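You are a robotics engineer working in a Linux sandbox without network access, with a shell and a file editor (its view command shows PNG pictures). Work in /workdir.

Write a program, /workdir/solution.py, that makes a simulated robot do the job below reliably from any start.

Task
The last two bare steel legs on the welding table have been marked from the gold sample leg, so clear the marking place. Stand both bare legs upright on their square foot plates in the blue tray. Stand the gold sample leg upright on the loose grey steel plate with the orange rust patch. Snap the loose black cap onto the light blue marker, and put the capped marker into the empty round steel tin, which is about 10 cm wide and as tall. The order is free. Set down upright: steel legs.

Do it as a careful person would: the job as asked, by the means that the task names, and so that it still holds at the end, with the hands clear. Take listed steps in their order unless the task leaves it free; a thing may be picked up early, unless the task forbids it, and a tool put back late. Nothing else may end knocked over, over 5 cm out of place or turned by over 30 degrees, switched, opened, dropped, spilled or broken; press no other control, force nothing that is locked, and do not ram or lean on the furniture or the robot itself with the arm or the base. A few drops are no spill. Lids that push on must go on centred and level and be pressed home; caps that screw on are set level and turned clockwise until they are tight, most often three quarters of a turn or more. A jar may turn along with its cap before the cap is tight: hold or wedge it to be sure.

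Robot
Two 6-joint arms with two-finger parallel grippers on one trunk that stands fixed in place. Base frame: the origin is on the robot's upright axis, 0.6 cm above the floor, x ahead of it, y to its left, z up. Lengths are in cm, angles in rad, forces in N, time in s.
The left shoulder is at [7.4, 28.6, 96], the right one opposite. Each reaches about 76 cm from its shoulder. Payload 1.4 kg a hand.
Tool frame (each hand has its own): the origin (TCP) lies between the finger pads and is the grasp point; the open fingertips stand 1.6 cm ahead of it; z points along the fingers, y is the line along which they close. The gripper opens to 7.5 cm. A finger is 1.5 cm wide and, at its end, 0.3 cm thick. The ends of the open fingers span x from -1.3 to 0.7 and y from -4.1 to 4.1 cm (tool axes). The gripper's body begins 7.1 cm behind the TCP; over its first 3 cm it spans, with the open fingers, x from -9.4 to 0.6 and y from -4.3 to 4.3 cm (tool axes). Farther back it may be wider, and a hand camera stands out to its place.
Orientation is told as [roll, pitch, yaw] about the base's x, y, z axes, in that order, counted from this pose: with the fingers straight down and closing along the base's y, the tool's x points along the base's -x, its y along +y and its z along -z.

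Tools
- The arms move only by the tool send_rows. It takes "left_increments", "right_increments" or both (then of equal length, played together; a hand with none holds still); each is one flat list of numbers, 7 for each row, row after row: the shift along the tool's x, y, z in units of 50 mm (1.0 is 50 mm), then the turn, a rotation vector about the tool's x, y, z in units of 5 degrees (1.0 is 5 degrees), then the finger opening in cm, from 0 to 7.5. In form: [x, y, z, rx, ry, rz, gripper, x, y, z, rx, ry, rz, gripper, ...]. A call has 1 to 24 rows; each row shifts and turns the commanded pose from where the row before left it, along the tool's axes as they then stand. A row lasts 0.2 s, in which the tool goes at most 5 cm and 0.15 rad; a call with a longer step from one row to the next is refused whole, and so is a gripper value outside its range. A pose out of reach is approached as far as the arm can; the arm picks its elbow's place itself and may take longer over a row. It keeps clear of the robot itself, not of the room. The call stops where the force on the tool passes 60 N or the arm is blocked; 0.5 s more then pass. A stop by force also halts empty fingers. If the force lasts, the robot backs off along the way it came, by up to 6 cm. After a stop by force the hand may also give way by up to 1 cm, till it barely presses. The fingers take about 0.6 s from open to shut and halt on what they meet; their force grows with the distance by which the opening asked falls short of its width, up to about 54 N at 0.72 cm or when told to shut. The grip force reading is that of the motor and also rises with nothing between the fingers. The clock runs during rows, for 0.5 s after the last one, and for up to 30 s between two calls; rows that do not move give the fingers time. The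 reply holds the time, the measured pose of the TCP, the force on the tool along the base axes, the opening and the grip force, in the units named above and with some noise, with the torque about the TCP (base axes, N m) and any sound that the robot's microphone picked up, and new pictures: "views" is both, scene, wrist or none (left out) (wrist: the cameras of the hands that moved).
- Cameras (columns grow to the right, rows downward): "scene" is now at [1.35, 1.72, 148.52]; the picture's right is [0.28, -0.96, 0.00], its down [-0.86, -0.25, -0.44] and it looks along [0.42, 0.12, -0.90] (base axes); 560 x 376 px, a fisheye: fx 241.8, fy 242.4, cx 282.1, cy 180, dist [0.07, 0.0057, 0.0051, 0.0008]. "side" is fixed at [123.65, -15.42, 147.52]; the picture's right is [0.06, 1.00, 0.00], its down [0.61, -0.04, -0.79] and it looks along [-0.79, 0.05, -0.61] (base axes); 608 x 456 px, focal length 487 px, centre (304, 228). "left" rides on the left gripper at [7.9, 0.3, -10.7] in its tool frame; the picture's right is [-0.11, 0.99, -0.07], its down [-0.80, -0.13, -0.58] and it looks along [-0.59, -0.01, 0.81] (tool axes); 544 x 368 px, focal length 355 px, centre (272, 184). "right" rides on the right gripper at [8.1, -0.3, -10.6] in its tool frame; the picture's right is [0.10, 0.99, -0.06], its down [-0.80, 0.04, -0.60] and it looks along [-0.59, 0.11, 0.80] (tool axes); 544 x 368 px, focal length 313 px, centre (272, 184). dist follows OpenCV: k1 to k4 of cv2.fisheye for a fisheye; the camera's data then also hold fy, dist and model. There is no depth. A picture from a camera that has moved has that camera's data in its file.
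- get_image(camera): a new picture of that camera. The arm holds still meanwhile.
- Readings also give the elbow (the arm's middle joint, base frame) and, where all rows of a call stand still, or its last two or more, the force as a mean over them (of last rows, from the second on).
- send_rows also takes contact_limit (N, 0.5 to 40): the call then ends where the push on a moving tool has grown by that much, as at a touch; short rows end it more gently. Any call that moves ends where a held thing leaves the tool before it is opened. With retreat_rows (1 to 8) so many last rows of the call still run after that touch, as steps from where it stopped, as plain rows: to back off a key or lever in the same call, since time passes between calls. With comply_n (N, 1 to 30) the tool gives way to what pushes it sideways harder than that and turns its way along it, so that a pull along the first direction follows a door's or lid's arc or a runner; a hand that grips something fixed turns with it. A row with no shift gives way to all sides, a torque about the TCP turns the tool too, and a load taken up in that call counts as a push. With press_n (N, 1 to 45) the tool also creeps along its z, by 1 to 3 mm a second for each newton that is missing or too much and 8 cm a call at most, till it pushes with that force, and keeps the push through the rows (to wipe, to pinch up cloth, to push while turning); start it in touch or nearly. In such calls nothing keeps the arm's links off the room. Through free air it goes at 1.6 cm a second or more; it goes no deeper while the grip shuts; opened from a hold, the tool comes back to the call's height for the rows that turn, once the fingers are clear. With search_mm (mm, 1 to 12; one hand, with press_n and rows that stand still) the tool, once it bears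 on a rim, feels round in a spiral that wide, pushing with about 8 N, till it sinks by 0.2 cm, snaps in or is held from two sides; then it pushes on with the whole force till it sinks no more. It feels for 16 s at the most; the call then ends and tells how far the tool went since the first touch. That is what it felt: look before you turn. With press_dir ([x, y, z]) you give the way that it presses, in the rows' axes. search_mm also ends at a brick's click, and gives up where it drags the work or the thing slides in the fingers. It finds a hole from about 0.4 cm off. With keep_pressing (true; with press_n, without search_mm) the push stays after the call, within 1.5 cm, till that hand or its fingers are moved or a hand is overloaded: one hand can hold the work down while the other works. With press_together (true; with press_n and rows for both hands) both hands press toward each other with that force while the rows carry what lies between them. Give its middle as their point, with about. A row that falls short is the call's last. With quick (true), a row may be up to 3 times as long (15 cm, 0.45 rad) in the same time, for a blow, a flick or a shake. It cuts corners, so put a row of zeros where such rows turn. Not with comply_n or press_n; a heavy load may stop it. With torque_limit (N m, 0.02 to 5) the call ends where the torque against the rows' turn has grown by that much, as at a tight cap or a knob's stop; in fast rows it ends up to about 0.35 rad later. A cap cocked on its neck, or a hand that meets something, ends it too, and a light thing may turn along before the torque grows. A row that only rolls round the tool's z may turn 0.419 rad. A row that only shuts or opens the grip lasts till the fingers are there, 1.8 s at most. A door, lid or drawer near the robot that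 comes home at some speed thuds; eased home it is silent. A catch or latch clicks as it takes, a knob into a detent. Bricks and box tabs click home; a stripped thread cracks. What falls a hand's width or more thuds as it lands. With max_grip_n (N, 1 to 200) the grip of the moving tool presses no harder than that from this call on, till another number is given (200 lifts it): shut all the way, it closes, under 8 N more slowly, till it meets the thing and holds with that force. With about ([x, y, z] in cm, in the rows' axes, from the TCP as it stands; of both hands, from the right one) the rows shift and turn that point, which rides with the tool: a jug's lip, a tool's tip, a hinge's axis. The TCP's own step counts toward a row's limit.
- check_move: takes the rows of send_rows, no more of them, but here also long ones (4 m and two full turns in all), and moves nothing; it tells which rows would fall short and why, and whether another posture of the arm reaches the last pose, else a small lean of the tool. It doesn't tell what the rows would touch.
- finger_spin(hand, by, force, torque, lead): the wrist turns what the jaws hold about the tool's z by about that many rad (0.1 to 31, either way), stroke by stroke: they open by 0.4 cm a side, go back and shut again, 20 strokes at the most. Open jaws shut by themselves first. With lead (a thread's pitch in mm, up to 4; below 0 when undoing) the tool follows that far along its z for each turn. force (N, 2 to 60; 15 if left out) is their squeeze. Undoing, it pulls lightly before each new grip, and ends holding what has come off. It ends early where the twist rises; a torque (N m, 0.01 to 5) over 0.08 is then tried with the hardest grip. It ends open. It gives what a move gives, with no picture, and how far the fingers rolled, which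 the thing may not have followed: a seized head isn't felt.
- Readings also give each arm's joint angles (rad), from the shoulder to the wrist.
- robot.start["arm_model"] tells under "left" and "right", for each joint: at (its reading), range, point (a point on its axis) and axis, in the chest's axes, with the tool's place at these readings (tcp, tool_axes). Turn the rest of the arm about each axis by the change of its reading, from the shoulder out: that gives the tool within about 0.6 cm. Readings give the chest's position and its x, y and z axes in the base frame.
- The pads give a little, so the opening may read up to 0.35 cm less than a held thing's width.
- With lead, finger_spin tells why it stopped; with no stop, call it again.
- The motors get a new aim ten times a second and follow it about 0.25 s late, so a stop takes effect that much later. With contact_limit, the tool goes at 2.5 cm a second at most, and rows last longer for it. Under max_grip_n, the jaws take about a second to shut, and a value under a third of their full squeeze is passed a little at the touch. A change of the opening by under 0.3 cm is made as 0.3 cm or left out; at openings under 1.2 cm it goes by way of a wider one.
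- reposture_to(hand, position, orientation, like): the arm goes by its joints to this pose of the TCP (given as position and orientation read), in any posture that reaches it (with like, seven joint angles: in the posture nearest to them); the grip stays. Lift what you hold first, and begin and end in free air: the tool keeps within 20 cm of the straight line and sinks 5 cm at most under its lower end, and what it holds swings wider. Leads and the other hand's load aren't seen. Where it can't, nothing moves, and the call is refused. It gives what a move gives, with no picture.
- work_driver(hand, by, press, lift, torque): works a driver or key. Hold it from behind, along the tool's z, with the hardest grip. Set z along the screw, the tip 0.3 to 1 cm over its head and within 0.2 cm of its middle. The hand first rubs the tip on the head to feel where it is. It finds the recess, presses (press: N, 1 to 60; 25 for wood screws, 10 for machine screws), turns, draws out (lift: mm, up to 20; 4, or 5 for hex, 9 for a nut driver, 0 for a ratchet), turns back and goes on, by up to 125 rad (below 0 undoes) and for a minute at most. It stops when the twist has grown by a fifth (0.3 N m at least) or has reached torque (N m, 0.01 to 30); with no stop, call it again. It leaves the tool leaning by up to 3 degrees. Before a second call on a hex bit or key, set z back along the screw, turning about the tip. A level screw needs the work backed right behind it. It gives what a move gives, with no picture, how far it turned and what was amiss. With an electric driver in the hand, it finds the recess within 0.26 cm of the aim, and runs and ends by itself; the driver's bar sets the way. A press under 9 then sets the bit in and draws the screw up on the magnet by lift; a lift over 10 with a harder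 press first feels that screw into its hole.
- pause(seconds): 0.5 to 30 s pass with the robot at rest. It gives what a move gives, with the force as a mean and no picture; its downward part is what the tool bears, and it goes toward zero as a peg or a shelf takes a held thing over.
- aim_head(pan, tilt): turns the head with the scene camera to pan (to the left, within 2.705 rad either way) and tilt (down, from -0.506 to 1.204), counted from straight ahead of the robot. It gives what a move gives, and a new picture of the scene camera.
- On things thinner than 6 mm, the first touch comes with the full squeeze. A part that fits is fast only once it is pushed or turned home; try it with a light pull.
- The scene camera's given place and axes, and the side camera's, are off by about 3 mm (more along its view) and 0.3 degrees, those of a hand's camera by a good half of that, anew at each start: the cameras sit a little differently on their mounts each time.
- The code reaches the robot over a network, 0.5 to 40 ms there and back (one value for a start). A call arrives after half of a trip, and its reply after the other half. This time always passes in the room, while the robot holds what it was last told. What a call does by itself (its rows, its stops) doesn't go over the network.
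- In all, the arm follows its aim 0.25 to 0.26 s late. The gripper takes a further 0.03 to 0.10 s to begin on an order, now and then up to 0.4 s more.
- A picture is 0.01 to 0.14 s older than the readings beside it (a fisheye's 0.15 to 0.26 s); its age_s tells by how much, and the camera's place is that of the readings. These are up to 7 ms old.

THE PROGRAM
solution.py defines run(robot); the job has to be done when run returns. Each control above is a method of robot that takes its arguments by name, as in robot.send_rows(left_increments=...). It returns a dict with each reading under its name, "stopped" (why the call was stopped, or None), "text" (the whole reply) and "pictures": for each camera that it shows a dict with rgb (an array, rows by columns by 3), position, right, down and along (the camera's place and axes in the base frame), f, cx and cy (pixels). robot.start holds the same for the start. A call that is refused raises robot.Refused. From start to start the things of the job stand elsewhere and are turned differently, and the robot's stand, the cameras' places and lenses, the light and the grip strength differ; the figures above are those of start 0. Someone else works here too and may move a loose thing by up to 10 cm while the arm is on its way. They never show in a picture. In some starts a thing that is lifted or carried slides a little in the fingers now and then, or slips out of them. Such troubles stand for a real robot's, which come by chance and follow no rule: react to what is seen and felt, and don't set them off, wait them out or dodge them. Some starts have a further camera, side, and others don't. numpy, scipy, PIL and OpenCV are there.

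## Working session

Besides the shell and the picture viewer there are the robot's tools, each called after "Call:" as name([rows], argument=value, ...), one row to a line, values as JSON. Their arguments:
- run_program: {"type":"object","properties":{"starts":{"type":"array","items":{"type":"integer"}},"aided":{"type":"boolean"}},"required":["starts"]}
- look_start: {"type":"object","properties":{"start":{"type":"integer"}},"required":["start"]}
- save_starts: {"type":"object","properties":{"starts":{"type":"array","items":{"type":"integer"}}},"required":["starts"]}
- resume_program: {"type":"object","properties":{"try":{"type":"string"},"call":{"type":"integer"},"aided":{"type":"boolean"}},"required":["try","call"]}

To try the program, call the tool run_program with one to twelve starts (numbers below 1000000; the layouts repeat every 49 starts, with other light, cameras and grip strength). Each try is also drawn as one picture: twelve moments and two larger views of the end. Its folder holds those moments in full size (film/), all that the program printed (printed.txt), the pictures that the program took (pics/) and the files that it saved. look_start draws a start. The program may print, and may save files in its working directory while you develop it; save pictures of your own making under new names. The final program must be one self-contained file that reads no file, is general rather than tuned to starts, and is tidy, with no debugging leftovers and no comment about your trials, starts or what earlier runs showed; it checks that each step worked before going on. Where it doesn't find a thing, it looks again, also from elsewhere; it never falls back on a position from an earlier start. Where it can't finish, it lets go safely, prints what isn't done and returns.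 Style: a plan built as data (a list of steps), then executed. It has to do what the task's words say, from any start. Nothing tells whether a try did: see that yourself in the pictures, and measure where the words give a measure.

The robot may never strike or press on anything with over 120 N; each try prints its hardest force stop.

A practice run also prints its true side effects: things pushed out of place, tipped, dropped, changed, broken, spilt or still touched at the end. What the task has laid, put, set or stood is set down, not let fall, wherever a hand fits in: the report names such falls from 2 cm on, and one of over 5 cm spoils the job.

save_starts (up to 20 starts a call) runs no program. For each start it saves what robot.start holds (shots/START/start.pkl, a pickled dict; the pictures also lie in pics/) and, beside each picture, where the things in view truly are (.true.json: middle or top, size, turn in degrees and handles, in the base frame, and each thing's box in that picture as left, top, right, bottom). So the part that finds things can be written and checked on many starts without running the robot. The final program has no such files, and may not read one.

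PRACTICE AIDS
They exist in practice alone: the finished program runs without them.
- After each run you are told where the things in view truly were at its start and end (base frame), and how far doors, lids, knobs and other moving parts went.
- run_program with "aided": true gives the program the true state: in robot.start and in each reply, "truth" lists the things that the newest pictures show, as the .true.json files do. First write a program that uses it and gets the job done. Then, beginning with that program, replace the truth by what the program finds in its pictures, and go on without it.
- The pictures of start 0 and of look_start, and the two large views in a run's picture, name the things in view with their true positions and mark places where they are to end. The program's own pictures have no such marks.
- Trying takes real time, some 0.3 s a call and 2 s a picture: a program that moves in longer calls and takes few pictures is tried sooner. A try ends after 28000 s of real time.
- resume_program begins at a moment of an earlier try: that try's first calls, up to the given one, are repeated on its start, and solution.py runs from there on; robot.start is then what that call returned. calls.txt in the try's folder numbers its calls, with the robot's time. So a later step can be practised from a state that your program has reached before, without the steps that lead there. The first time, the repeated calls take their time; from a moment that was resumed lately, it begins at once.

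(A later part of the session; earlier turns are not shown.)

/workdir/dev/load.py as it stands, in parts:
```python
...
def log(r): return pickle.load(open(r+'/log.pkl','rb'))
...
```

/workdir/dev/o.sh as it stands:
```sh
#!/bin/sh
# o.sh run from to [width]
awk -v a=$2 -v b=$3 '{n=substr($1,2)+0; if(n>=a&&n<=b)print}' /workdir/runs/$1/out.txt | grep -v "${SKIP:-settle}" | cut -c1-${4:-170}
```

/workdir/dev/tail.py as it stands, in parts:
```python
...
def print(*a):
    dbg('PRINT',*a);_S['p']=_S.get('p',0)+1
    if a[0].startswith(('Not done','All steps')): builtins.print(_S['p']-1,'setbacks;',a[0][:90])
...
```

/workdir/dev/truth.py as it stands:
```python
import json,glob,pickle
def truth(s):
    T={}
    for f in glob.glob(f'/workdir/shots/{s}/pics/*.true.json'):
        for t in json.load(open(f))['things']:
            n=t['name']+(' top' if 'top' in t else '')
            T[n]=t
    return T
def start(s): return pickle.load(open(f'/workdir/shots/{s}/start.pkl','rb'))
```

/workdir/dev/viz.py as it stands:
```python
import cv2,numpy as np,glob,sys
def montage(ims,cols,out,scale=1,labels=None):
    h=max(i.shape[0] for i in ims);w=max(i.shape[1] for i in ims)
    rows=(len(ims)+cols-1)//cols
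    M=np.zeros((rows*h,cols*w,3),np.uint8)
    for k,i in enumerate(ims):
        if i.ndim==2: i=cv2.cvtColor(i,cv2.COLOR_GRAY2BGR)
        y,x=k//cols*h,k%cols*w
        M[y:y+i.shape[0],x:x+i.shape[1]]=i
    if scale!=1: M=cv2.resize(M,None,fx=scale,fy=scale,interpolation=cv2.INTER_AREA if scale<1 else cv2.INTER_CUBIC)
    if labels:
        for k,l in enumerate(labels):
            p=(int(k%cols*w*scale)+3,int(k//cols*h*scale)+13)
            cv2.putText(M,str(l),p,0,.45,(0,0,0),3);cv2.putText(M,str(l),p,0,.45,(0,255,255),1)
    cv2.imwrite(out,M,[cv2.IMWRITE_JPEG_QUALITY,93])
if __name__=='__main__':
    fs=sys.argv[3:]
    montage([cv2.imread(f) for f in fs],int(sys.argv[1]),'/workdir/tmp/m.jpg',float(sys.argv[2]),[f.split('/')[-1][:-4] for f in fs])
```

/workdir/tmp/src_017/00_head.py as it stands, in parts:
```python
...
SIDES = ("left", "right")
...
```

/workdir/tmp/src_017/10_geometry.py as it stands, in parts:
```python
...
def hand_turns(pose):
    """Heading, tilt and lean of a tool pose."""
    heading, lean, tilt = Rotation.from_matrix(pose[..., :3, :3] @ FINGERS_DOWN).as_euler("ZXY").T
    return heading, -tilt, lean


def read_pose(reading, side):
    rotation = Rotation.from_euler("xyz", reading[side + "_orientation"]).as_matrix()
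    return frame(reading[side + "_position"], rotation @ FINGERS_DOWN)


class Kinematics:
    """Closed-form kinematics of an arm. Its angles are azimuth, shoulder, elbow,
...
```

```bash
cd /workdir && python3 dev/viz.py 2 1.3 runs/017_start12/v127_left.jpg runs/017_start12/v129_left.jpg runs/017_start12/v944_right.jpg runs/017_start0/v1873_left.jpg; cat dev/load.py dev/t_check.py dev/replay.py; grep -n "seek moved.* leg" runs/017_start0/out.txt | head -5
```

```text
import glob,sys,pickle,time,json,os
sys.path.insert(0,'/workdir/dev')
for _f in sorted(glob.glob('/workdir/src/*.py')): exec(compile(open(_f).read(),_f,'exec'))
from viz import montage
from truth import truth,start
np.set_printoptions(precision=2,suppress=True,linewidth=200)
def jac(K,a):
    M=K.pose(a);o=[]
    for i in range(6):
        b=a.copy();b[i]+=1e-4;N=K.pose(b)
        o.append(np.r_[(N-M)[:3,3]/100,turn_vector(N[:3,:3]@M[:3,:3].T)]/1e-4)
    return np.array(o).T
def runs(pat): return sorted(glob.glob(f'/workdir/runs/{pat}'),key=lambda f:(f.split('/')[-1][:3],int(f.split('start')[-1].split('_')[0])))
def log(r): return pickle.load(open(r+'/log.pkl','rb'))
def bgr(x): return np.ascontiguousarray(np.clip(x,0,255).astype(np.uint8)[...,::-1])
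NAMES={'blue steel tray':TRAY,'quench tin':TIN,'gold sample leg':GOLD_LEG,'rusty plate':PLATE,'fresh steel leg':BARE_LEG,'marked steel leg':BARE_LEG,'marker':MARKER,'marker cap':CAP}
def tpose(t):
    n=t['name'];y=np.radians(t['yaw'])
    if 'top' in t: return flat(*np.subtract(t['top'],[0,0,.27]),y)
    if 'marker' in n: return flat(*t['centre'],y+np.pi/2)
    return flat(*np.subtract(t['centre'],[0,0,t['size'][2]/2]),y)
class Fake:
    def __init__(s,st): s.reading=dict(st)
    def call(s,n,**k): return s.reading
def perr(A,B,kind): return norm((A-B)[:2,3]),abs(np.degrees(wrap(yaw_of(A)-yaw_of(B),kind.period)))*(kind.period>1)
def overlay(sc,v,rgb,things,S=1,cols=None):
    im=bgr(rgb);im[v.free<.5]=im[v.free<.5]//2+np.uint8([40,0,40]);im=cv2.resize(im,None,fx=S,fy=S,interpolation=cv2.INTER_CUBIC)
    for t in things:
        e=sc.edges(v,t,sc.estimate.mean)[0]
        for q in v.pixels(apply(sc.relative(v,t,sc.estimate.mean),e)):
            q=q*.7+q.mean(0)*.3
            if abs(q).max()<2000: cv2.line(im,*[tuple(x) for x in np.round(((q+.5)*S-.5)*16).astype(int)],cols[t] if cols else (0,255,0),1,cv2.LINE_AA,4)
    return im
exec(open('/workdir/dev/load.py').read())
from multiprocessing import Pool
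cv2.setNumThreads(1)
def one(r):
    L=log(r);s=int(r.split('start')[-1]);rng=np.random.default_rng(s)
    TH={t['name']:tpose(t) for y in [dict(truth=truth(s%49).values())]+[x for n,k,x in L[::-1] if x.get('truth')] for t in y['truth'] if t['name'] in NAMES}
    f=Fake(L[0][2]);sc=Scene(f,NAMES);o=[];ims=[];S=[]
    for n,t in sc.things.items(): t.rests(TH[n]@flat(*rng.normal(size=2)*.5,0,rng.normal()*.06),1)
    for n,k,x in L[1:]:
        f.reading.update(x)
        for cam in x.get('pictures') or {}:
            if cam=='side': continue
            TH.update({t['name']:tpose(t) for t in x['truth'] if t['name'] in NAMES})
            t0=time.time();v=sc.view(cam);M=sc.check(v);l=[]
            for t,m in M.items():
                if m.shown:
                    e=perr(t.pose,TH[t.name],t.kind)
                    l.append('%s %d%% %.2f%s e%.1f/%d'%(t.name.split()[-1 if 'leg' not in t.name else 0][:6],m.shown*100,m.merit,'' if m.good else '!!',*e))
                    S.append((t.name,cam,m.shown,m.support,m.resp,float(m.colour),*e,s))
            for t in sc.known():
                if cam=='scene' or not M[t].shown: continue
                keep=t.local,sc.estimate.mean.copy(),sc.estimate.covariance.copy()
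                for i in range(3):
                    d=rng.uniform(2.5,10);a=rng.uniform(0,7);t.local=shifted(keep[0],(d*np.cos(a),d*np.sin(a),0));sc.estimate.loosen(t.slots,(.3,.3,0,0,0,.03))
                    m=sc.match(v,t,sc.estimate.mean)
                    if m.shown: S.append((t.name,'false',m.shown,m.support,m.resp,float(m.colour),d,0,s))
                    t.local,sc.estimate.mean,sc.estimate.covariance=keep[0],keep[1].copy(),keep[2].copy()
            o.append('%3d %-5s z%+.1f '%(s,cam,sc.table-TH['quench tin'][2,3])+' | '.join(l)+' %.1fs'%(time.time()-t0))
            ims.append(overlay(sc,v,x['pictures'][cam]['rgb'],sc.known(),1,{t:(0,255,0) if m.good else (0,0,255) for t,m in M.items()}))
    return o,ims,S
RR=runs('006*')+runs('010*')
if sys.argv[1:]: RR=[r for r in RR if r.split('start')[-1] in sys.argv[1:]]
R=Pool(2).map(one,RR)
pickle.dump(R,open('tmp/check.pkl','wb'))
if sys.argv[1:]:
    for o,_,_ in R: print('\n'.join(o))
    montage([i for _,I,_ in R for i in I][:16],4,'tmp/m.jpg',.8)
exec(open('/workdir/dev/load.py').read())
r,a,b,n=sys.argv[1],*map(int,sys.argv[2:5])
L=log('runs/'+r);C=[]
for i in range(a+1,b+1):
    if L[i][0]=='send_rows':
        (k,v),=L[i][1].items();print(i,len(v)//7)
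        C+=[(i,{k:v[j:j+7*n]}) for j in range(0,len(v),7*n)]
open('solution.py','w').write('''
import numpy as np
C=%r
def run(robot):
    for i,k in C:
        x=robot.send_rows(**k,views='both');T={t['name']:t for t in x['truth']}
        a,b=T.get('marker'),T.get('marker cap')
        print(i,x[list(k)[0][:-10]+'position'],a and (a['centre'],a['tilt'],a['yaw']),b and (b['centre'],b['tilt'],b['yaw']),a and b and round(float(np.linalg.norm(np.subtract(a['centre'],b['centre']))),1))
'''%C)
775:[1330 2509]   seek moved first bare leg by [3.35 2.9 ] to [65.08 -4.98 71.34]
785:[1355 2569]   seek moved second bare leg by [12.8   1.77] to [59.15 17.82 71.34]
821:[1404 2670]   seek moved first bare leg by [8.11 2.13] to [ 71.22 -10.41  71.04]
873:[1563 3227]   seek moved first bare leg by  to [48.21  4.67 71.32]
887:[1593 3335]   seek moved second bare leg by [8.47 2.91] to [67.55 14.01 71.33]
```

View /workdir/tmp/m.jpg

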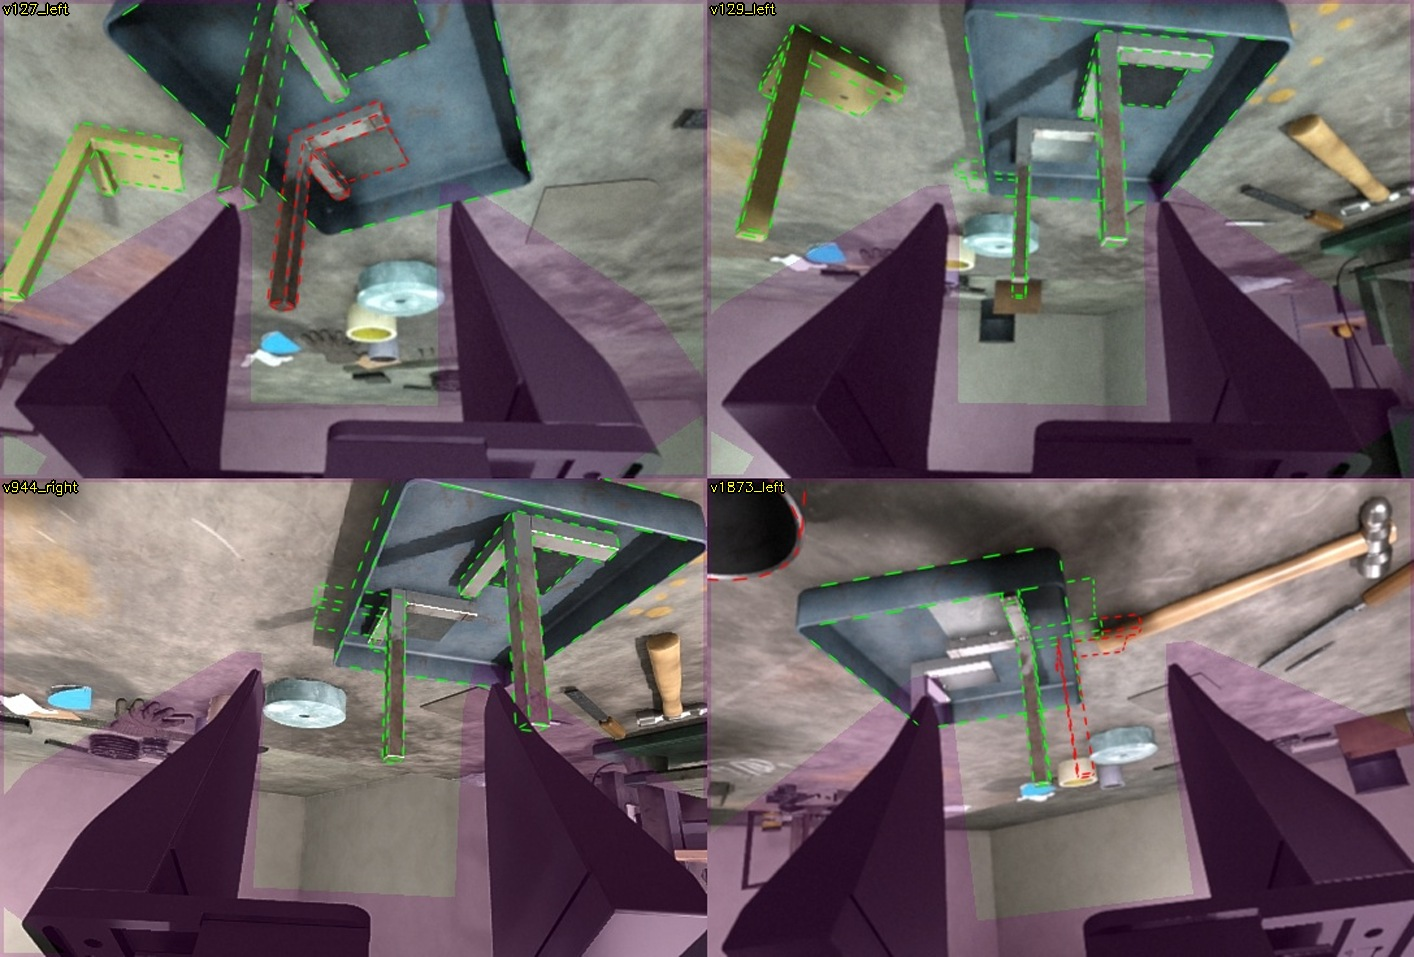

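```bash
cd /workdir && sh dev/o.sh 017_start5 590 700 200 | grep -v "fingers\|weigh" | head -40; echo; sh dev/o.sh 017_start5 1740 1800 200 | grep "plate" | head -14; echo;  sh dev/o.sh 017_start0 1325 1356 220 | grep "first\|second"
```

```text
[594 1246] check right z72.5 
[595 1246] check scene z72.5 tray 95% 0.62 e0.4/0 | marker 100% 0.18!! e3.5/0t80 | gold 100% 0.53 e0.4/0 | first 86% 0.46 e0.5/0 | second 95% 0.48 e0.3/0 | tin 100% 0.51 e0.1/2 | plate 100% 0.53 e0.2/
[595 1246]   seek moved marker by [5.69 0.03] to [ 47.65 -18.38  73.12]
[595 1246]   seek scene z72.5 tray 95% 0.62 e0.4/0 | marker 86% 0.56 e2.4/1t80 | gold 100% 0.53 e0.4/0 | first 86% 0.46 e0.4/0 | second 95% 0.48 e0.3/0 | tin 100% 0.51 e0.1/2 | plate 100% 0.53 e0.2/0
[595 1246] PRINT snap the cap onto the marker: the marker has moved
[595 1246] > stow_marker
[595 1246] PRINT put the capped marker into the tin: the marker has no cap on
[595 1246] > stow_marker
[595 1246] PRINT put the capped marker into the tin: the marker has no cap on
[595 1246] > stow_marker
[595 1246] PRINT put the capped marker into the tin: the marker has no cap on
[595 1246] > stow_marker
[595 1246] PRINT put the capped marker into the tin: the marker has no cap on
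[595 1246] > stow_marker
[595 1246] PRINT put the capped marker into the tin: the marker has no cap on
[595 1246] > stand gold leg rusty plate
[595 1246] > locate rusty plate
[595 1246] > put right 
[604 1267]     right touch 3.0 5.5 -> True at [47.35 -6.12 74.24] htl [ 2.26 -0.2   0.  ] err [-0.05  0.02  0.05] lift 0.0 gap 1.64
[608 1273] check right z72.5 marker 41% 0.10!! e7.8/-176 | cap 100% 0.53 e0.4/0
[610 1278] check right z72.5 plate 91% 0.64 e0.3/0
[610 1278] > locate gold leg
[613 1288] check right z72.5 tray 43% 0.51 e0.5/0 | gold 100% 0.63 e0.4/0 | second 96% 0.51 e0.4/0
[613 1288] > take right gold leg 18
[615 1294] check right z72.5 gold 21% 0.13!! e5.9/-6
[616 1294] check scene z72.5 tray 94% 0.61 e0.4/0 | marker 100% 0.13!! e7.8/-176 | gold 85% 0.03!! e5.9/-6 | first 86% 0.47 e0.5/0 | second 93% 0.48 e0.4/0 | tin 100% 0.50 e0.1/2 | cap 100% 0.61 e0.3/
[616 1294]   seek moved marker by [8.23 3.09] to [ 51.85 -11.3   73.11]
[616 1294]   seek scene z72.5 tray 94% 0.61 e0.4/0 | marker 83% 0.65 e0.6/0 | gold 85% 0.03!! e5.8/-6 | first 86% 0.47 e0.5/0 | second 93% 0.48 e0.4/0 | tin 100% 0.50 e0.1/2 | cap 100% 0.61 e0.3/0 | p
[616 1294] PRINT stand the gold leg on the rusty plate: the gold leg isn't seen in its place
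[616 1294] > stand gold leg rusty plate
[616 1294] > locate rusty plate
[619 1305] check right z72.5 plate 91% 0.63 e0.3/0
[619 1305] > locate gold leg
[622 1315] check right z72.5 tray 43% 0.52 e0.5/0 | gold 100% 0.09!! e5.8/-6 | second 96% 0.51 e0.4/0
[622 1315]   seek moved gold leg by [5.66 0.11] to [ 78.39 -32.18  72.46]
[622 1315]   seek right z72.5 tray 43% 0.52 e0.5/0 | gold 91% 0.61 e0.3/0 | second 96% 0.51 e0.4/0
[624 1320] check right z72.5 tray 45% 0.48 e0.5/0 | gold 100% 0.63 e0.3/0 | first 23% 0.41!! e0.5/0 | second 59% 0.53 e0.4/0
[624 1320] > take right gold leg 18
[626 1326] check right z72.5 gold 23% 0.66 e0.4/0
[639 1345] > put right 

[1750 3519] check scene z72.5 tray 95% 0.62 e0.4/0 | marker 100% 0.16!! e4.4/0t89 | gold 100% 0.59 e0.3/0 | first 75% 0.47 e0.5/0 | second 72% 0.51 e0.3/0 | tin 100% 0.51 e0.2/2 | plate 91% 0.44 e0.4/
[1750 3519]   seek scene z72.5 tray 95% 0.62 e0.4/0 | marker 83% 0.62 e2.6/0t89 | gold 100% 0.59 e0.3/0 | first 75% 0.47 e0.5/0 | second 72% 0.51 e0.3/0 | tin 100% 0.51 e0.2/2 | plate 91% 0.44 e0.4/0
[1786 3579] check scene z72.5 tray 95% 0.61 e0.4/0 | marker 100% 0.10!! e4.3/0t89 | gold 100% 0.59 e0.3/0 | first 75% 0.47 e0.4/0 | second 71% 0.50 e0.3/0 | tin 100% 0.53 e0.1/-2 | plate 91% 0.46 e0.4
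[1786 3579]   seek scene z72.5 tray 95% 0.61 e0.4/0 | marker 83% 0.60 e3.2/0t89 | gold 100% 0.59 e0.3/0 | first 75% 0.47 e0.4/0 | second 71% 0.50 e0.3/0 | tin 100% 0.53 e0.1/-2 | plate 91% 0.46 e0.4/0
[1786 3579] > locate rusty plate
[1800 3608] check right z72.5 marker 72% 0.06!! e11.2/171t89 | gold 22% 0.15!! e3.5/9 | cap 100% 0.59 e0.4/1t89 | plate 33% 0.10!! e2.5/6

[1326 2496] check right z71.0 tray 41% 0.15!! e3.6/12 | marker 100% 0.63 e0.7/-179t89 | gold 82% 0.62 e0.7/0 | first 63% 0.16!! e3.0/12 | plate 66% 0.57 e0.6/0
[1328 2501] check right z71.0 tray 38% 0.22!! e3.6/12 | marker 100% 0.60 e0.7/179t89 | gold 37% 0.53 e0.6/0 | first 36% 0.13!! e3.0/12 | second 66% 0.16!! e4.6/12 | cap 100% 0.11!! e8.6/77t89 | plate 41% 0.53 e0.6/0
[1330 2509] check right z71.0 tray 66% 0.27!! e3.6/12 | marker 91% 0.47 e0.7/179t89 | gold 63% 0.51 e0.6/0 | first 97% 0.14!! e3.0/12 | second 33% 0.13!! e4.6/12 | tin 90% 0.55 e0.5/-1 | cap 100% 0.13!! e8.6/77t89 | plat
[1330 2509]   seek right z71.0 tray 56% 0.55 e0.2/0 | marker 91% 0.47 e0.7/179t89 | gold 63% 0.51 e0.6/0 | first 97% 0.14!! e3.0/12 | second 33% 0.13!! e4.6/12 | tin 90% 0.55 e0.5/-1 | cap 100% 0.13!! e8.6/77t89 | plate 
[1330 2509]   seek moved first bare leg by [3.35 2.9 ] to [65.08 -4.98 71.34]
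[1330 2509]   seek right z71.0 tray 56% 0.55 e0.2/0 | marker 91% 0.47 e0.7/179t89 | gold 63% 0.51 e0.6/0 | first 84% 0.54 e5.1/-154 | second 33% 0.13!! e4.6/12 | tin 90% 0.55 e0.5/-1 | cap 100% 0.13!! e8.6/77t89 | plate 
[1336 2534] check right z71.0 tray 35% 0.39!! e0.2/0 | marker 50% 0.60 e0.7/-179t89 | gold 74% 0.61 e0.6/0 | first 44% 0.23!! e5.1/-154 | second 33% 0.22!! e4.6/12 | cap 68% 0.53 e0.4/-177t89 | plate 79% 0.58 e0.6/0
[1338 2539] check right z71.0 tray 29% 0.49 e0.2/0 | marker 75% 0.66 e0.7/-179t89 | gold 16% 0.52 e0.6/0 | first 44% 0.25!! e5.1/-154 | second 22% 0.22!! e4.6/12 | cap 68% 0.52 e0.4/-177t89
[1355 2569] check scene z71.0 tray 72% 0.60 e0.5/0 | first 93% 0.37!! e5.1/-154 | second 98% 0.15!! e4.6/12 | tin 100% 0.43 e0.6/-1
[1355 2569]   seek moved second bare leg by [12.8   1.77] to [59.15 17.82 71.34]
[1355 2569]   seek scene z71.0 tray 72% 0.60 e0.5/0 | first 93% 0.37!! e5.1/-154 | second 96% 0.46 e8.5/-88 | tin 100% 0.43 e0.6/-1
```

```bash
cd /workdir && cat > dev/t_merit.py <<'E'
import re,glob,sys,numpy as np,collections
S=collections.defaultdict(list)
for pat in sys.argv[1:]:
  for f in glob.glob('/workdir/runs/%s*/out.txt'%pat):
    for l in open(f):
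        if '] check ' not in l: continue
        cam='scene' if 'check scene' in l else 'hand'
        for n,sh,m,e,a in re.findall(r'(\w+) (\d+)% (-?[\d.]+)!?!? e([\d.]+)/(-?\d+)',l):
            n='bare' if n in('first','second') else n
            ok=float(e)<1.3 and (abs(int(a))<8 or n in('cap','marker','tin'))
            bad=float(e)>2.5
            if ok or bad: S[n,cam,'T' if ok else 'F','full' if int(sh)>55 else 'part'].append(float(m))
for k in sorted(S):
    if k[3]=='full': print(k,len(S[k]),np.quantile(S[k],[0,.01,.05,.5,.95,.99,1]).round(2))
E
python3 dev/t_merit.py 017 013
```

```text
('bare', 'hand', 'F', 'full') 294 [0.1  0.12 0.14 0.26 0.46 0.48 0.58]
('bare', 'hand', 'T', 'full') 1537 [0.38 0.4  0.43 0.5  0.59 0.64 0.71]
('bare', 'scene', 'F', 'full') 31 [0.06 0.09 0.16 0.32 0.4  0.46 0.48]
('bare', 'scene', 'T', 'full') 360 [0.2  0.35 0.41 0.5  0.57 0.59 0.62]
('cap', 'hand', 'F', 'full') 88 [0.05 0.05 0.09 0.24 0.43 0.46 0.5 ]
('cap', 'hand', 'T', 'full') 1467 [0.26 0.41 0.46 0.56 0.62 0.63 0.65]
('cap', 'scene', 'T', 'full') 87 [0.44 0.48 0.53 0.6  0.65 0.66 0.66]
('gold', 'hand', 'F', 'full') 4 [0.09 0.09 0.1  0.16 0.36 0.38 0.39]
('gold', 'hand', 'T', 'full') 718 [0.24 0.4  0.48 0.58 0.65 0.67 0.71]
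('gold', 'scene', 'F', 'full') 1 [0.03 0.03 0.03 0.03 0.03 0.03 0.03]
('gold', 'scene', 'T', 'full') 183 [0.42 0.44 0.47 0.55 0.61 0.64 0.64]
('marker', 'hand', 'F', 'full') 403 [0.04 0.06 0.08 0.22 0.53 0.56 0.59]
('marker', 'hand', 'T', 'full') 1315 [0.15 0.49 0.54 0.61 0.65 0.66 0.68]
('marker', 'scene', 'F', 'full') 27 [0.08 0.08 0.08 0.17 0.32 0.38 0.39]
('marker', 'scene', 'T', 'full') 150 [0.42 0.45 0.53 0.65 0.67 0.67 0.67]
('plate', 'hand', 'F', 'full') 19 [0.14 0.14 0.14 0.32 0.47 0.5  0.51]
('plate', 'hand', 'T', 'full') 451 [0.33 0.45 0.48 0.57 0.65 0.66 0.69]
('plate', 'scene', 'F', 'full') 3 [0.26 0.26 0.27 0.34 0.35 0.35 0.35]
('plate', 'scene', 'T', 'full') 205 [0.36 0.38 0.41 0.49 0.57 0.57 0.58]
('tin', 'hand', 'T', 'full') 301 [0.37 0.43 0.47 0.54 0.59 0.61 0.61]
('tin', 'scene', 'F', 'full') 3 [0.25 0.25 0.25 0.25 0.25 0.25 0.25]
('tin', 'scene', 'T', 'full') 235 [0.4  0.4  0.42 0.5  0.54 0.56 0.57]
('tray', 'hand', 'F', 'full') 3 [0.21 0.21 0.22 0.27 0.27 0.27 0.27]
('tray', 'hand', 'T', 'full') 992 [0.41 0.45 0.48 0.56 0.61 0.62 0.64]
('tray', 'scene', 'F', 'full') 1 [0.26 0.26 0.26 0.26 0.26 0.26 0.26]
('tray', 'scene', 'T', 'full') 235 [0.46 0.48 0.52 0.58 0.62 0.63 0.64]
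```

```bash
cd /workdir && SKIP=xxx sh dev/o.sh 017_start5 1786 1801 200 | grep -v "seek\|stow\|no cap on"; echo;  SKIP=xxx sh dev/o.sh 017_start0 1270 1327 180 | grep -v "seek\|stow\|no cap on\|settle" | tail -22
```

```text
[1786 3579] check scene z72.5 tray 95% 0.61 e0.4/0 | marker 100% 0.10!! e4.3/0t89 | gold 100% 0.59 e0.3/0 | first 75% 0.47 e0.4/0 | second 71% 0.50 e0.3/0 | tin 100% 0.53 e0.1/-2 | plate 91% 0.46 e0.4
[1786 3579] PRINT snap the cap onto the marker: the marker has moved
[1786 3579] > locate rusty plate
[1786 3579] > put right 
[1792 3595]     right settle 0.2 -> None at [ 47.59 -17.97  77.06] htl [ 1.96 -0.2   0.  ] err [-0.02  0.04 -0.15] lift 0.0 gap 1.67
[1796 3602]     right touch 3.0 5.5 -> True at [ 47.58 -17.86  74.19] htl [ 1.96 -0.2   0.  ] err [-0.02  0.15  0.05] lift 0.0 gap 1.67
[1798 3605]     right fingers 4.0 -> None at [ 47.58 -17.98  74.21] htl [ 1.96 -0.2  -0.  ] err [-0.02  0.03  0.07] lift 0.0 gap 3.97
[1800 3608] check right z72.5 marker 72% 0.06!! e11.2/171t89 | gold 22% 0.15!! e3.5/9 | cap 100% 0.59 e0.4/1t89 | plate 33% 0.10!! e2.5/6

[1275 2402] > put right 
[1285 2420]     right touch 3.0 5.5 -> True at [31.53 -2.1  73.11] htl [0.6  0.25 0.  ] err [-0.13 -0.14  0.06] lift 0.0 gap 1.44
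[1287 2423]     right fingers 4.0 -> None at [31.59 -2.01 73.07] htl [0.6  0.25 0.  ] err [-0.08 -0.05  0.02] lift 0.0 gap 4.06
[1289 2426] check right z71.0 tray 47% 0.15!! e3.6/12 | marker 52% 0.19!! e14.3/75t89 | tin 48% 0.53 e0.5/2 | cap 100% 0.53 e0.7/2t89
[1291 2430] check right z71.0 tray 43% 0.27!! e3.6/12 | marker 100% 0.17!! e14.3/75t89 | second 81% 0.18!! e4.6/12 | tin 55% 0.57 e0.5/2 | cap 100% 0.54 e0.7/2t89
[1291 2430]     taper 1.2  e0.7/2t89
[1291 2430] > locate marker
[1293 2435] check right z71.0 tray 50% 0.28!! e3.6/12 | marker 72% 0.60 e0.8/-179t89 | second 92% 0.21!! e4.6/12 | tin 86% 0.58 e0.5/1 | cap 87% 0.51 e0.7/2t89
[1293 2435] > locate marker
[1295 2440] check right z71.0 tray 50% 0.26!! e3.6/12 | marker 75% 0.60 e0.8/-179t89 | second 92% 0.21!! e4.6/12 | tin 86% 0.59 e0.5/2 | cap 93% 0.55 e0.7/2t89
[1295 2440]     taper 1.1  e0.7/2t89
[1295 2440] > take right marker 12
[1297 2446] check right z71.0 tray 50% 0.20!! e3.6/12 | marker 69% 0.62 e0.8/-179t89 | first 63% 0.16!! e3.0/12 | second 16% 0.19!! e4.6/12 | tin 51% 0.57 e0.5/-2
[1306 2460]     right touch 0.8 -> True at [37.04  1.69 72.79] htl [ 0.59  0.55 -0.  ] err [-0.02 -0.01  0.04] lift 0.0 gap 4.01
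[1307 2462]     right fingers 0 -> None at [37.03  1.73 72.82] htl [0.59 0.55 0.  ] err [-0.03  0.01  0.04] lift 0.0 gap 1.18
[1309 2466] > put right  
[1320 2485]     right touch 3.0 5.5 -> True at [ 41.08 -12.69  72.7 ] htl [-0.74  0.56  0.01] err [0.46 0.04 0.04] lift 0.0 gap 1.15
[1322 2489]     right fingers 4.0 -> None at [ 41.02 -12.68  72.72] htl [-0.74  0.56  0.01] err [0.4  0.05 0.05] lift 0.0 gap 3.96
[1324 2491] check right z71.0 tray 41% 0.23!! e3.6/12 | marker 88% 0.61 e0.8/179t89 | gold 56% 0.46 e0.6/0 | first 91% 0.15!! e3.0/12 | second 12% 0.23!! e4.6/12 | plate 33% 0.46 e
[1324 2491] > locate marker
[1326 2496] check right z71.0 tray 41% 0.15!! e3.6/12 | marker 100% 0.63 e0.7/-179t89 | gold 82% 0.62 e0.7/0 | first 63% 0.16!! e3.0/12 | plate 66% 0.57 e0.6/0
[1326 2496] > locate cap
```

```bash
cd /workdir && export OPENBLAS_NUM_THREADS=1 && cat > dev/t_path.py <<'E'
exec(open('/workdir/dev/load.py').read())
r,a,b=sys.argv[1],int(sys.argv[2]),int(sys.argv[3])
L=log('runs/'+r)
for i in range(a,b+1):
    n,k,x=L[i]
    o=[i,n,*['%s:%d'%(q[0],len(v)//7) for q,v in k.items() if 'incr' in q]]
    for s in SIDES:
        if s+'_increments' in k or i==a: o+=[np.array(x[s+'_position']),np.array(hand_turns(read_pose(x,s))),'F',np.round(x[s+'_force']),'gap',x[s+'_finger_gap']]
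    for t in x.get('truth') or []:
        if t['name'] in sys.argv[4:] and 'image' in n: o+=[t['name'][:6],t.get('centre') or t.get('top'),t['yaw']]
    print(*o)
E
python3 dev/t_path.py 017_start5 1780 1800 "rusty plate" "gold sample leg"; grep -n "tray [0-9]*% [0-9.]*!* e3.6" runs/017_start0/out.txt | head -1 | cut -c1-100;  grep -n "tray [0-9]*% [0-9.]*!* e0" runs/017_start0/out.txt | awk -F'[[ ]' '$2<1290' | tail -1 | cut -c1-100
```

```text
1780 send_rows r:1 [ -8.67  50.79 100.71] [ 2.19  0.25 -0.03] F [-1.  1.  1.] gap 7.47 [ 51.93 -15.7   74.49] [-1.36 -0.22 -0.02] F [ 6.  0. -1.] gap 3.97
1781 send_rows r:5 [ 51.79 -15.73  74.53] [-1.36 -0.22 -0.03] F [ 1. -1. -0.] gap 1.67
1782 send_rows r:6 [ 51.9  -15.67  74.54] [-1.35 -0.22 -0.02] F [ 4. -0. -1.] gap 1.67
1783 send_rows r:8 [ 51.84 -15.8   77.14] [-1.36 -0.22 -0.02] F [ 6.  0. -1.] gap 1.67
1784 send_rows r:6 [ 52.95 -19.79  78.64] [-1.36 -0.22 -0.02] F [-0. -0. -0.] gap 1.67
1785 get_image gold s [27.4, -23.4, 82.0] 101.0 rusty  [27.6, -23.6, 72.9] 12.0
1786 get_image gold s [27.4, -23.4, 82.0] 101.0 rusty  [27.6, -23.6, 72.9] 12.0
1787 send_rows r:17 [ 43.75 -19.67  77.87] [-0.16 -0.23 -0.01] F [ 5.  1. -2.] gap 1.67
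1788 send_rows r:17 [ 43.56 -21.63  77.22] [ 1.03 -0.22  0.03] F [ 5.  2. -1.] gap 1.67
1789 send_rows r:16 [ 46.86 -18.63  76.71] [ 1.94 -0.19  0.03] F [-5. -3.  1.] gap 1.67
1790 send_rows r:4 [ 47.11 -18.44  76.86] [ 1.94 -0.19  0.03] F [-1. -1. -0.] gap 1.67
1791 send_rows r:3 [ 47.08 -18.41  76.94] [ 1.94 -0.19  0.03] F [-2. -1. -0.] gap 1.67
1792 send_rows r:3 [ 47.24 -18.44  77.06] [ 1.95 -0.18  0.02] F [ 3.  1. -1.] gap 1.67
1793 send_rows r:9 [ 47.27 -18.29  74.41] [ 1.94 -0.18  0.02] F [ 3.  1. -2.] gap 1.67
1794 send_rows r:5 [ 47.24 -18.42  74.15] [ 1.95 -0.18  0.02] F [-7. -3.  3.] gap 1.67
1795 send_rows r:5 [ 47.24 -18.31  74.15] [ 1.94 -0.18  0.02] F [-0.  1.  4.] gap 1.67
1796 send_rows r:1 [ 47.24 -18.33  74.2 ] [ 1.94 -0.19  0.02] F [-3. -2.  1.] gap 1.67
1797 send_rows r:6 [ 47.25 -18.42  74.22] [ 1.94 -0.19  0.02] F [ 0.  0. -0.] gap 1.67
1798 send_rows r:5 [ 47.24 -18.45  74.22] [ 1.94 -0.19  0.02] F [-2. -2.  0.] gap 3.97
1799 send_rows r:11 [ 46.93 -17.8   80.84] [ 1.95 -0.18  0.02] F [ 3.  2. -1.] gap 3.97
1800 get_image gold s [28.8, -26.6, 82.0] 92.0 rusty  [28.6, -25.7, 72.9] 5.0
748:[1289 2426] check right z71.0 tray 47% 0.15!! e3.6/12 | marker 52% 0.19!! e14.3/75t89 | tin 48% 
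725:[1245 2352] check right z71.0 tray 41% 0.49 e0.3/0 | marker 44% 0.55 e0.5/179 | first 14% 0.50 e
```

```bash
cd /workdir && export OPENBLAS_NUM_THREADS=1 && cat > tmp/a.py <<'E'
exec(open('/workdir/dev/load.py').read())
L=log('runs/017_start5')
for i in range(1784,1791): x=L[i][2];print(i,x['time'],x['right_joint angles'],x['right_elbow'])
print(list(L[0][2]['pictures']))
K=Kinematics(L[0][2],'right');print(K.limits,K.wrist)
E
python3 tmp/a.py; python3 dev/t_path.py 017_start0 1245 1289 "blue steel tray" "fresh steel leg" "marked steel leg"| cut -c1-200
```

```text
1784 3579.0 [0.051, 1.072, 0.0, 1.035, 1.087, 1.356, 1.403] [31.09, -28.7, 108.62]Traceback (most recent call last):
  File "/workdir/tmp/a.py", line 3, in <module>
    for i in range(1784,1791): x=L[i][2];print(i,x['time'],x['right_joint angles'],x['right_elbow'])
                                                 ~^^^^^^^^
KeyError: 'time'
Traceback (most recent call last):
  File "/workdir/dev/t_path.py", line 8, in <module>
    if s+'_increments' in k or i==a: o+=[np.array(x[s+'_position']),np.array(hand_turns(read_pose(x,s))),'F',np.round(x[s+'_force']),'gap',x[s+'_finger_gap']]
                                                  ~^^^^^^^^^^^^^^^
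KeyError: 'left_position'
```

```bash
cd /workdir && export OPENBLAS_NUM_THREADS=1 && cat > tmp/a.py <<'E'
exec(open('/workdir/dev/load.py').read())
L=log('runs/017_start5')
for i in (1784,1787,1788,1789,1790): x=L[i][2];print(i,x['time'],x['right_joint angles'],x['right_elbow'])
print(list(L[0][2]['pictures']))
K=Kinematics(L[0][2],'right');print(K.limits,K.wrist)
E
python3 tmp/a.py; python3 dev/t_path.py 017_start0 1244 1289 "blue steel tray" "fresh steel leg" "marked steel leg"| cut -c1-170
```

```text
1784 3579.0 [0.051, 1.072, 0.0, 1.035, 1.087, 1.356, 1.403] [31.09, -28.7, 108.62]
1787 3584.0 [0.197, 1.04, 0.0, 1.14, 1.182, 1.496, 0.351] [30.3, -25.2, 109.4]
1788 3587.9 [0.34, 0.948, 0.0, 1.34, 1.037, 1.686, -0.682] [28.1, -22.19, 111.39]
1789 3591.8 [0.445, 0.859, 0.0, 1.524, 0.806, 1.754, -1.496] [25.8, -20.49, 113.3]
1790 3593.2 [0.447, 0.859, 0.0, 1.517, 0.805, 1.754, -1.496] [25.8, -20.49, 113.3]
['scene', 'right', 'left', 'side']
[[-2.58  3.02]
 [-1.54  2.06]
 [ 0.15  2.81]
 [-1.3   1.78]
 [-1.54  1.54]
 [-2.06  2.06]] [ -4.41  -0.01 -16.63]
1244 send_rows r:12 [ -8.67  50.77 101.07] [ 2.22  0.24 -0.  ] F [ 1. -0. -0.] gap 7.49 [37.03 -4.08 76.96] [-1.2   0.29 -0.06] F [-2. -1. -0.] gap 1.51
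1245 get_image fresh  [66.5, -2.6, 80.7] -9.0 blue s [61.2, 1.5, 71.7] 170.0 marked [55.7, 5.1, 80.7] 170.0 blue s [61.2, 1.5, 73.4] 170.0
1246 send_rows r:8 [37.26 -3.74 73.98] [-1.2   0.28 -0.06] F [-1.  0. -2.] gap 1.51
1247 send_rows r:3 [37.26 -3.77 73.83] [-1.2   0.29 -0.06] F [2. 1. 0.] gap 1.51
1248 send_rows r:3 [37.14 -3.74 73.83] [-1.2   0.29 -0.06] F [-3. -1. -0.] gap 1.51
1249 send_rows r:3 [37.1  -3.44 74.02] [-1.2   0.29 -0.06] F [ 3.  3. -3.] gap 1.51
1250 send_rows r:3 [36.95 -3.35 73.87] [-1.2   0.29 -0.06] F [-2. -2.  0.] gap 1.51
1251 send_rows r:3 [36.92 -3.45 73.89] [-1.2   0.29 -0.07] F [-2. -1. -1.] gap 1.51
1252 send_rows r:5 [36.93 -3.42 73.28] [-1.2   0.29 -0.06] F [-2. -2.  1.] gap 1.51
1253 send_rows r:5 [36.97 -3.39 73.23] [-1.2   0.29 -0.06] F [-3. -3.  4.] gap 1.51
1254 send_rows r:5 [36.96 -3.4  73.23] [-1.2   0.29 -0.06] F [-2. -1.  6.] gap 1.51
1255 send_rows r:1 [36.93 -3.47 73.29] [-1.2   0.29 -0.07] F [-2. -2. -2.] gap 1.51
1256 send_rows r:4 [36.86 -3.47 73.34] [-1.2   0.29 -0.07] F [ 3.  3. -2.] gap 1.51
1257 send_rows r:3 [37.05 -3.39 73.39] [-1.2   0.29 -0.06] F [ 2.  2. -1.] gap 1.51
1258 get_image fresh  [66.5, -2.6, 80.7] -9.0 blue s [61.2, 1.5, 71.7] 170.0 marked [55.7, 5.1, 80.7] 170.0 blue s [61.2, 1.5, 73.4] 170.0
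1259 send_rows r:24 [38.84 -7.73 73.44] [-1.2   0.27 -0.05] F [ 3.  2. -1.] gap 1.51
1260 get_image fresh  [66.5, -2.6, 80.7] -9.0 blue s [61.2, 1.5, 71.7] 170.0 marked [55.7, 5.1, 80.7] 170.0 blue s [61.2, 1.5, 73.4] 170.0
1261 send_rows r:14 [ 41.91 -13.09  83.47] [-1.33 -0.73 -0.03] F [-6.  4.  3.] gap 1.51
1262 send_rows r:13 [ 44.2  -22.34  84.57] [-1.63 -1.34 -0.03] F [-2.  2.  3.] gap 1.51
1263 get_image fresh  [66.5, -2.6, 80.7] -9.0 blue s [61.2, 1.5, 71.7] 170.0 marked [55.7, 5.1, 80.7] 170.0 blue s [61.2, 1.5, 73.4] 170.0
1264 get_image fresh  [66.5, -2.6, 80.7] -9.0 blue s [61.2, 1.5, 71.7] 170.0 marked [55.7, 5.1, 80.7] 170.0 blue s [61.2, 1.5, 73.4] 170.0
1265 send_rows r:5 [ 43.63 -22.31  84.52] [-1.61 -1.32 -0.03] F [-2.  2.  5.] gap 1.49
1266 send_rows r:5 [ 43.59 -22.29  84.4 ] [-1.6  -1.31 -0.03] F [-3.  4.  8.] gap 1.49
1267 send_rows r:5 [ 43.58 -22.31  84.29] [-1.6  -1.31 -0.03] F [-3.  4. 13.] gap 1.49
1268 send_rows r:5 [ 43.58 -22.3   84.21] [-1.6  -1.31 -0.04] F [-3.  2. 18.] gap 1.49
1269 send_rows r:5 [ 43.54 -22.31  84.08] [-1.6  -1.3  -0.04] F [-1.  1. 21.] gap 1.49
1270 send_rows r:13 [ 43.82 -22.34  84.87] [-1.61 -1.32 -0.02] F [-3.  2.  2.] gap 1.49
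1271 get_image fresh  [66.5, -2.6, 80.7] -9.0 blue s [61.2, 1.5, 71.7] 170.0 marked [55.7, 5.1, 80.7] 170.0 blue s [61.2, 1.5, 73.4] 170.0
1272 send_rows r:14 [ 40.76 -12.45  81.09] [-1.29 -0.45 -0.05] F [-3. -1. -0.] gap 1.49
1273 send_rows r:13 [38.81 -8.87 74.85] [-1.2   0.22 -0.05] F [ 5.  2. -1.] gap 1.46
1274 send_rows r:11 [37.23 -4.   74.39] [-1.2   0.29 -0.05] F [1. 1. 0.] gap 1.46
1275 send_rows r:6 [37.13 -4.1  77.19] [-1.2   0.29 -0.06] F [ 1. -0.  0.] gap 1.46
1276 send_rows r:15 [33.36 -5.51 76.11] [-0.21  0.22 -0.13] F [ 1. -2. -1.] gap 1.46
1277 send_rows r:15 [31.66 -3.93 75.69] [ 0.64  0.19 -0.04] F [ 1.  0. -0.] gap 1.44
1278 send_rows r:4 [31.83 -3.76 75.8 ] [ 0.63  0.19 -0.04] F [-0.  0. -1.] gap 1.44
1279 send_rows r:3 [31.73 -3.73 75.81] [ 0.63  0.19 -0.04] F [ 1.  0. -1.] gap 1.44
1280 send_rows r:3 [31.84 -3.15 75.96] [ 0.63  0.2  -0.04] F [ 4.  3. -1.] gap 1.44
1281 send_rows r:3 [31.53 -3.19 75.88] [ 0.63  0.19 -0.04] F [-1.  0. -0.] gap 1.44
1282 send_rows r:9 [31.45 -3.2  73.26] [ 0.63  0.19 -0.04] F [-2. -2.  2.] gap 1.44
1283 send_rows r:5 [31.47 -3.22 73.25] [ 0.64  0.19 -0.04] F [-0.  0.  6.] gap 1.44
1284 send_rows r:5 [31.43 -3.22 73.23] [ 0.64  0.19 -0.04] F [-1. -2. 12.] gap 1.44
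1285 send_rows r:1 [31.5  -3.21 73.28] [ 0.63  0.19 -0.04] F [ 4.  5. -1.] gap 1.44
1286 send_rows r:6 [31.45 -3.18 73.25] [ 0.63  0.19 -0.04] F [-2. -2.  1.] gap 1.44
1287 send_rows r:5 [31.56 -3.12 73.24] [ 0.63  0.2  -0.04] F [0. 1. 0.] gap 4.06
1288 send_rows r:11 [30.95 -3.84 80.15] [ 0.63  0.19 -0.04] F [-1. -1. -0.] gap 4.06
1289 get_image fresh  [64.9, 0.1, 80.7] -22.0 blue s [60.6, 5.3, 71.7] 158.0 marked [55.9, 10.0, 80.7] 158.0 blue s [60.6, 5.3, 73.4] 158.0
```

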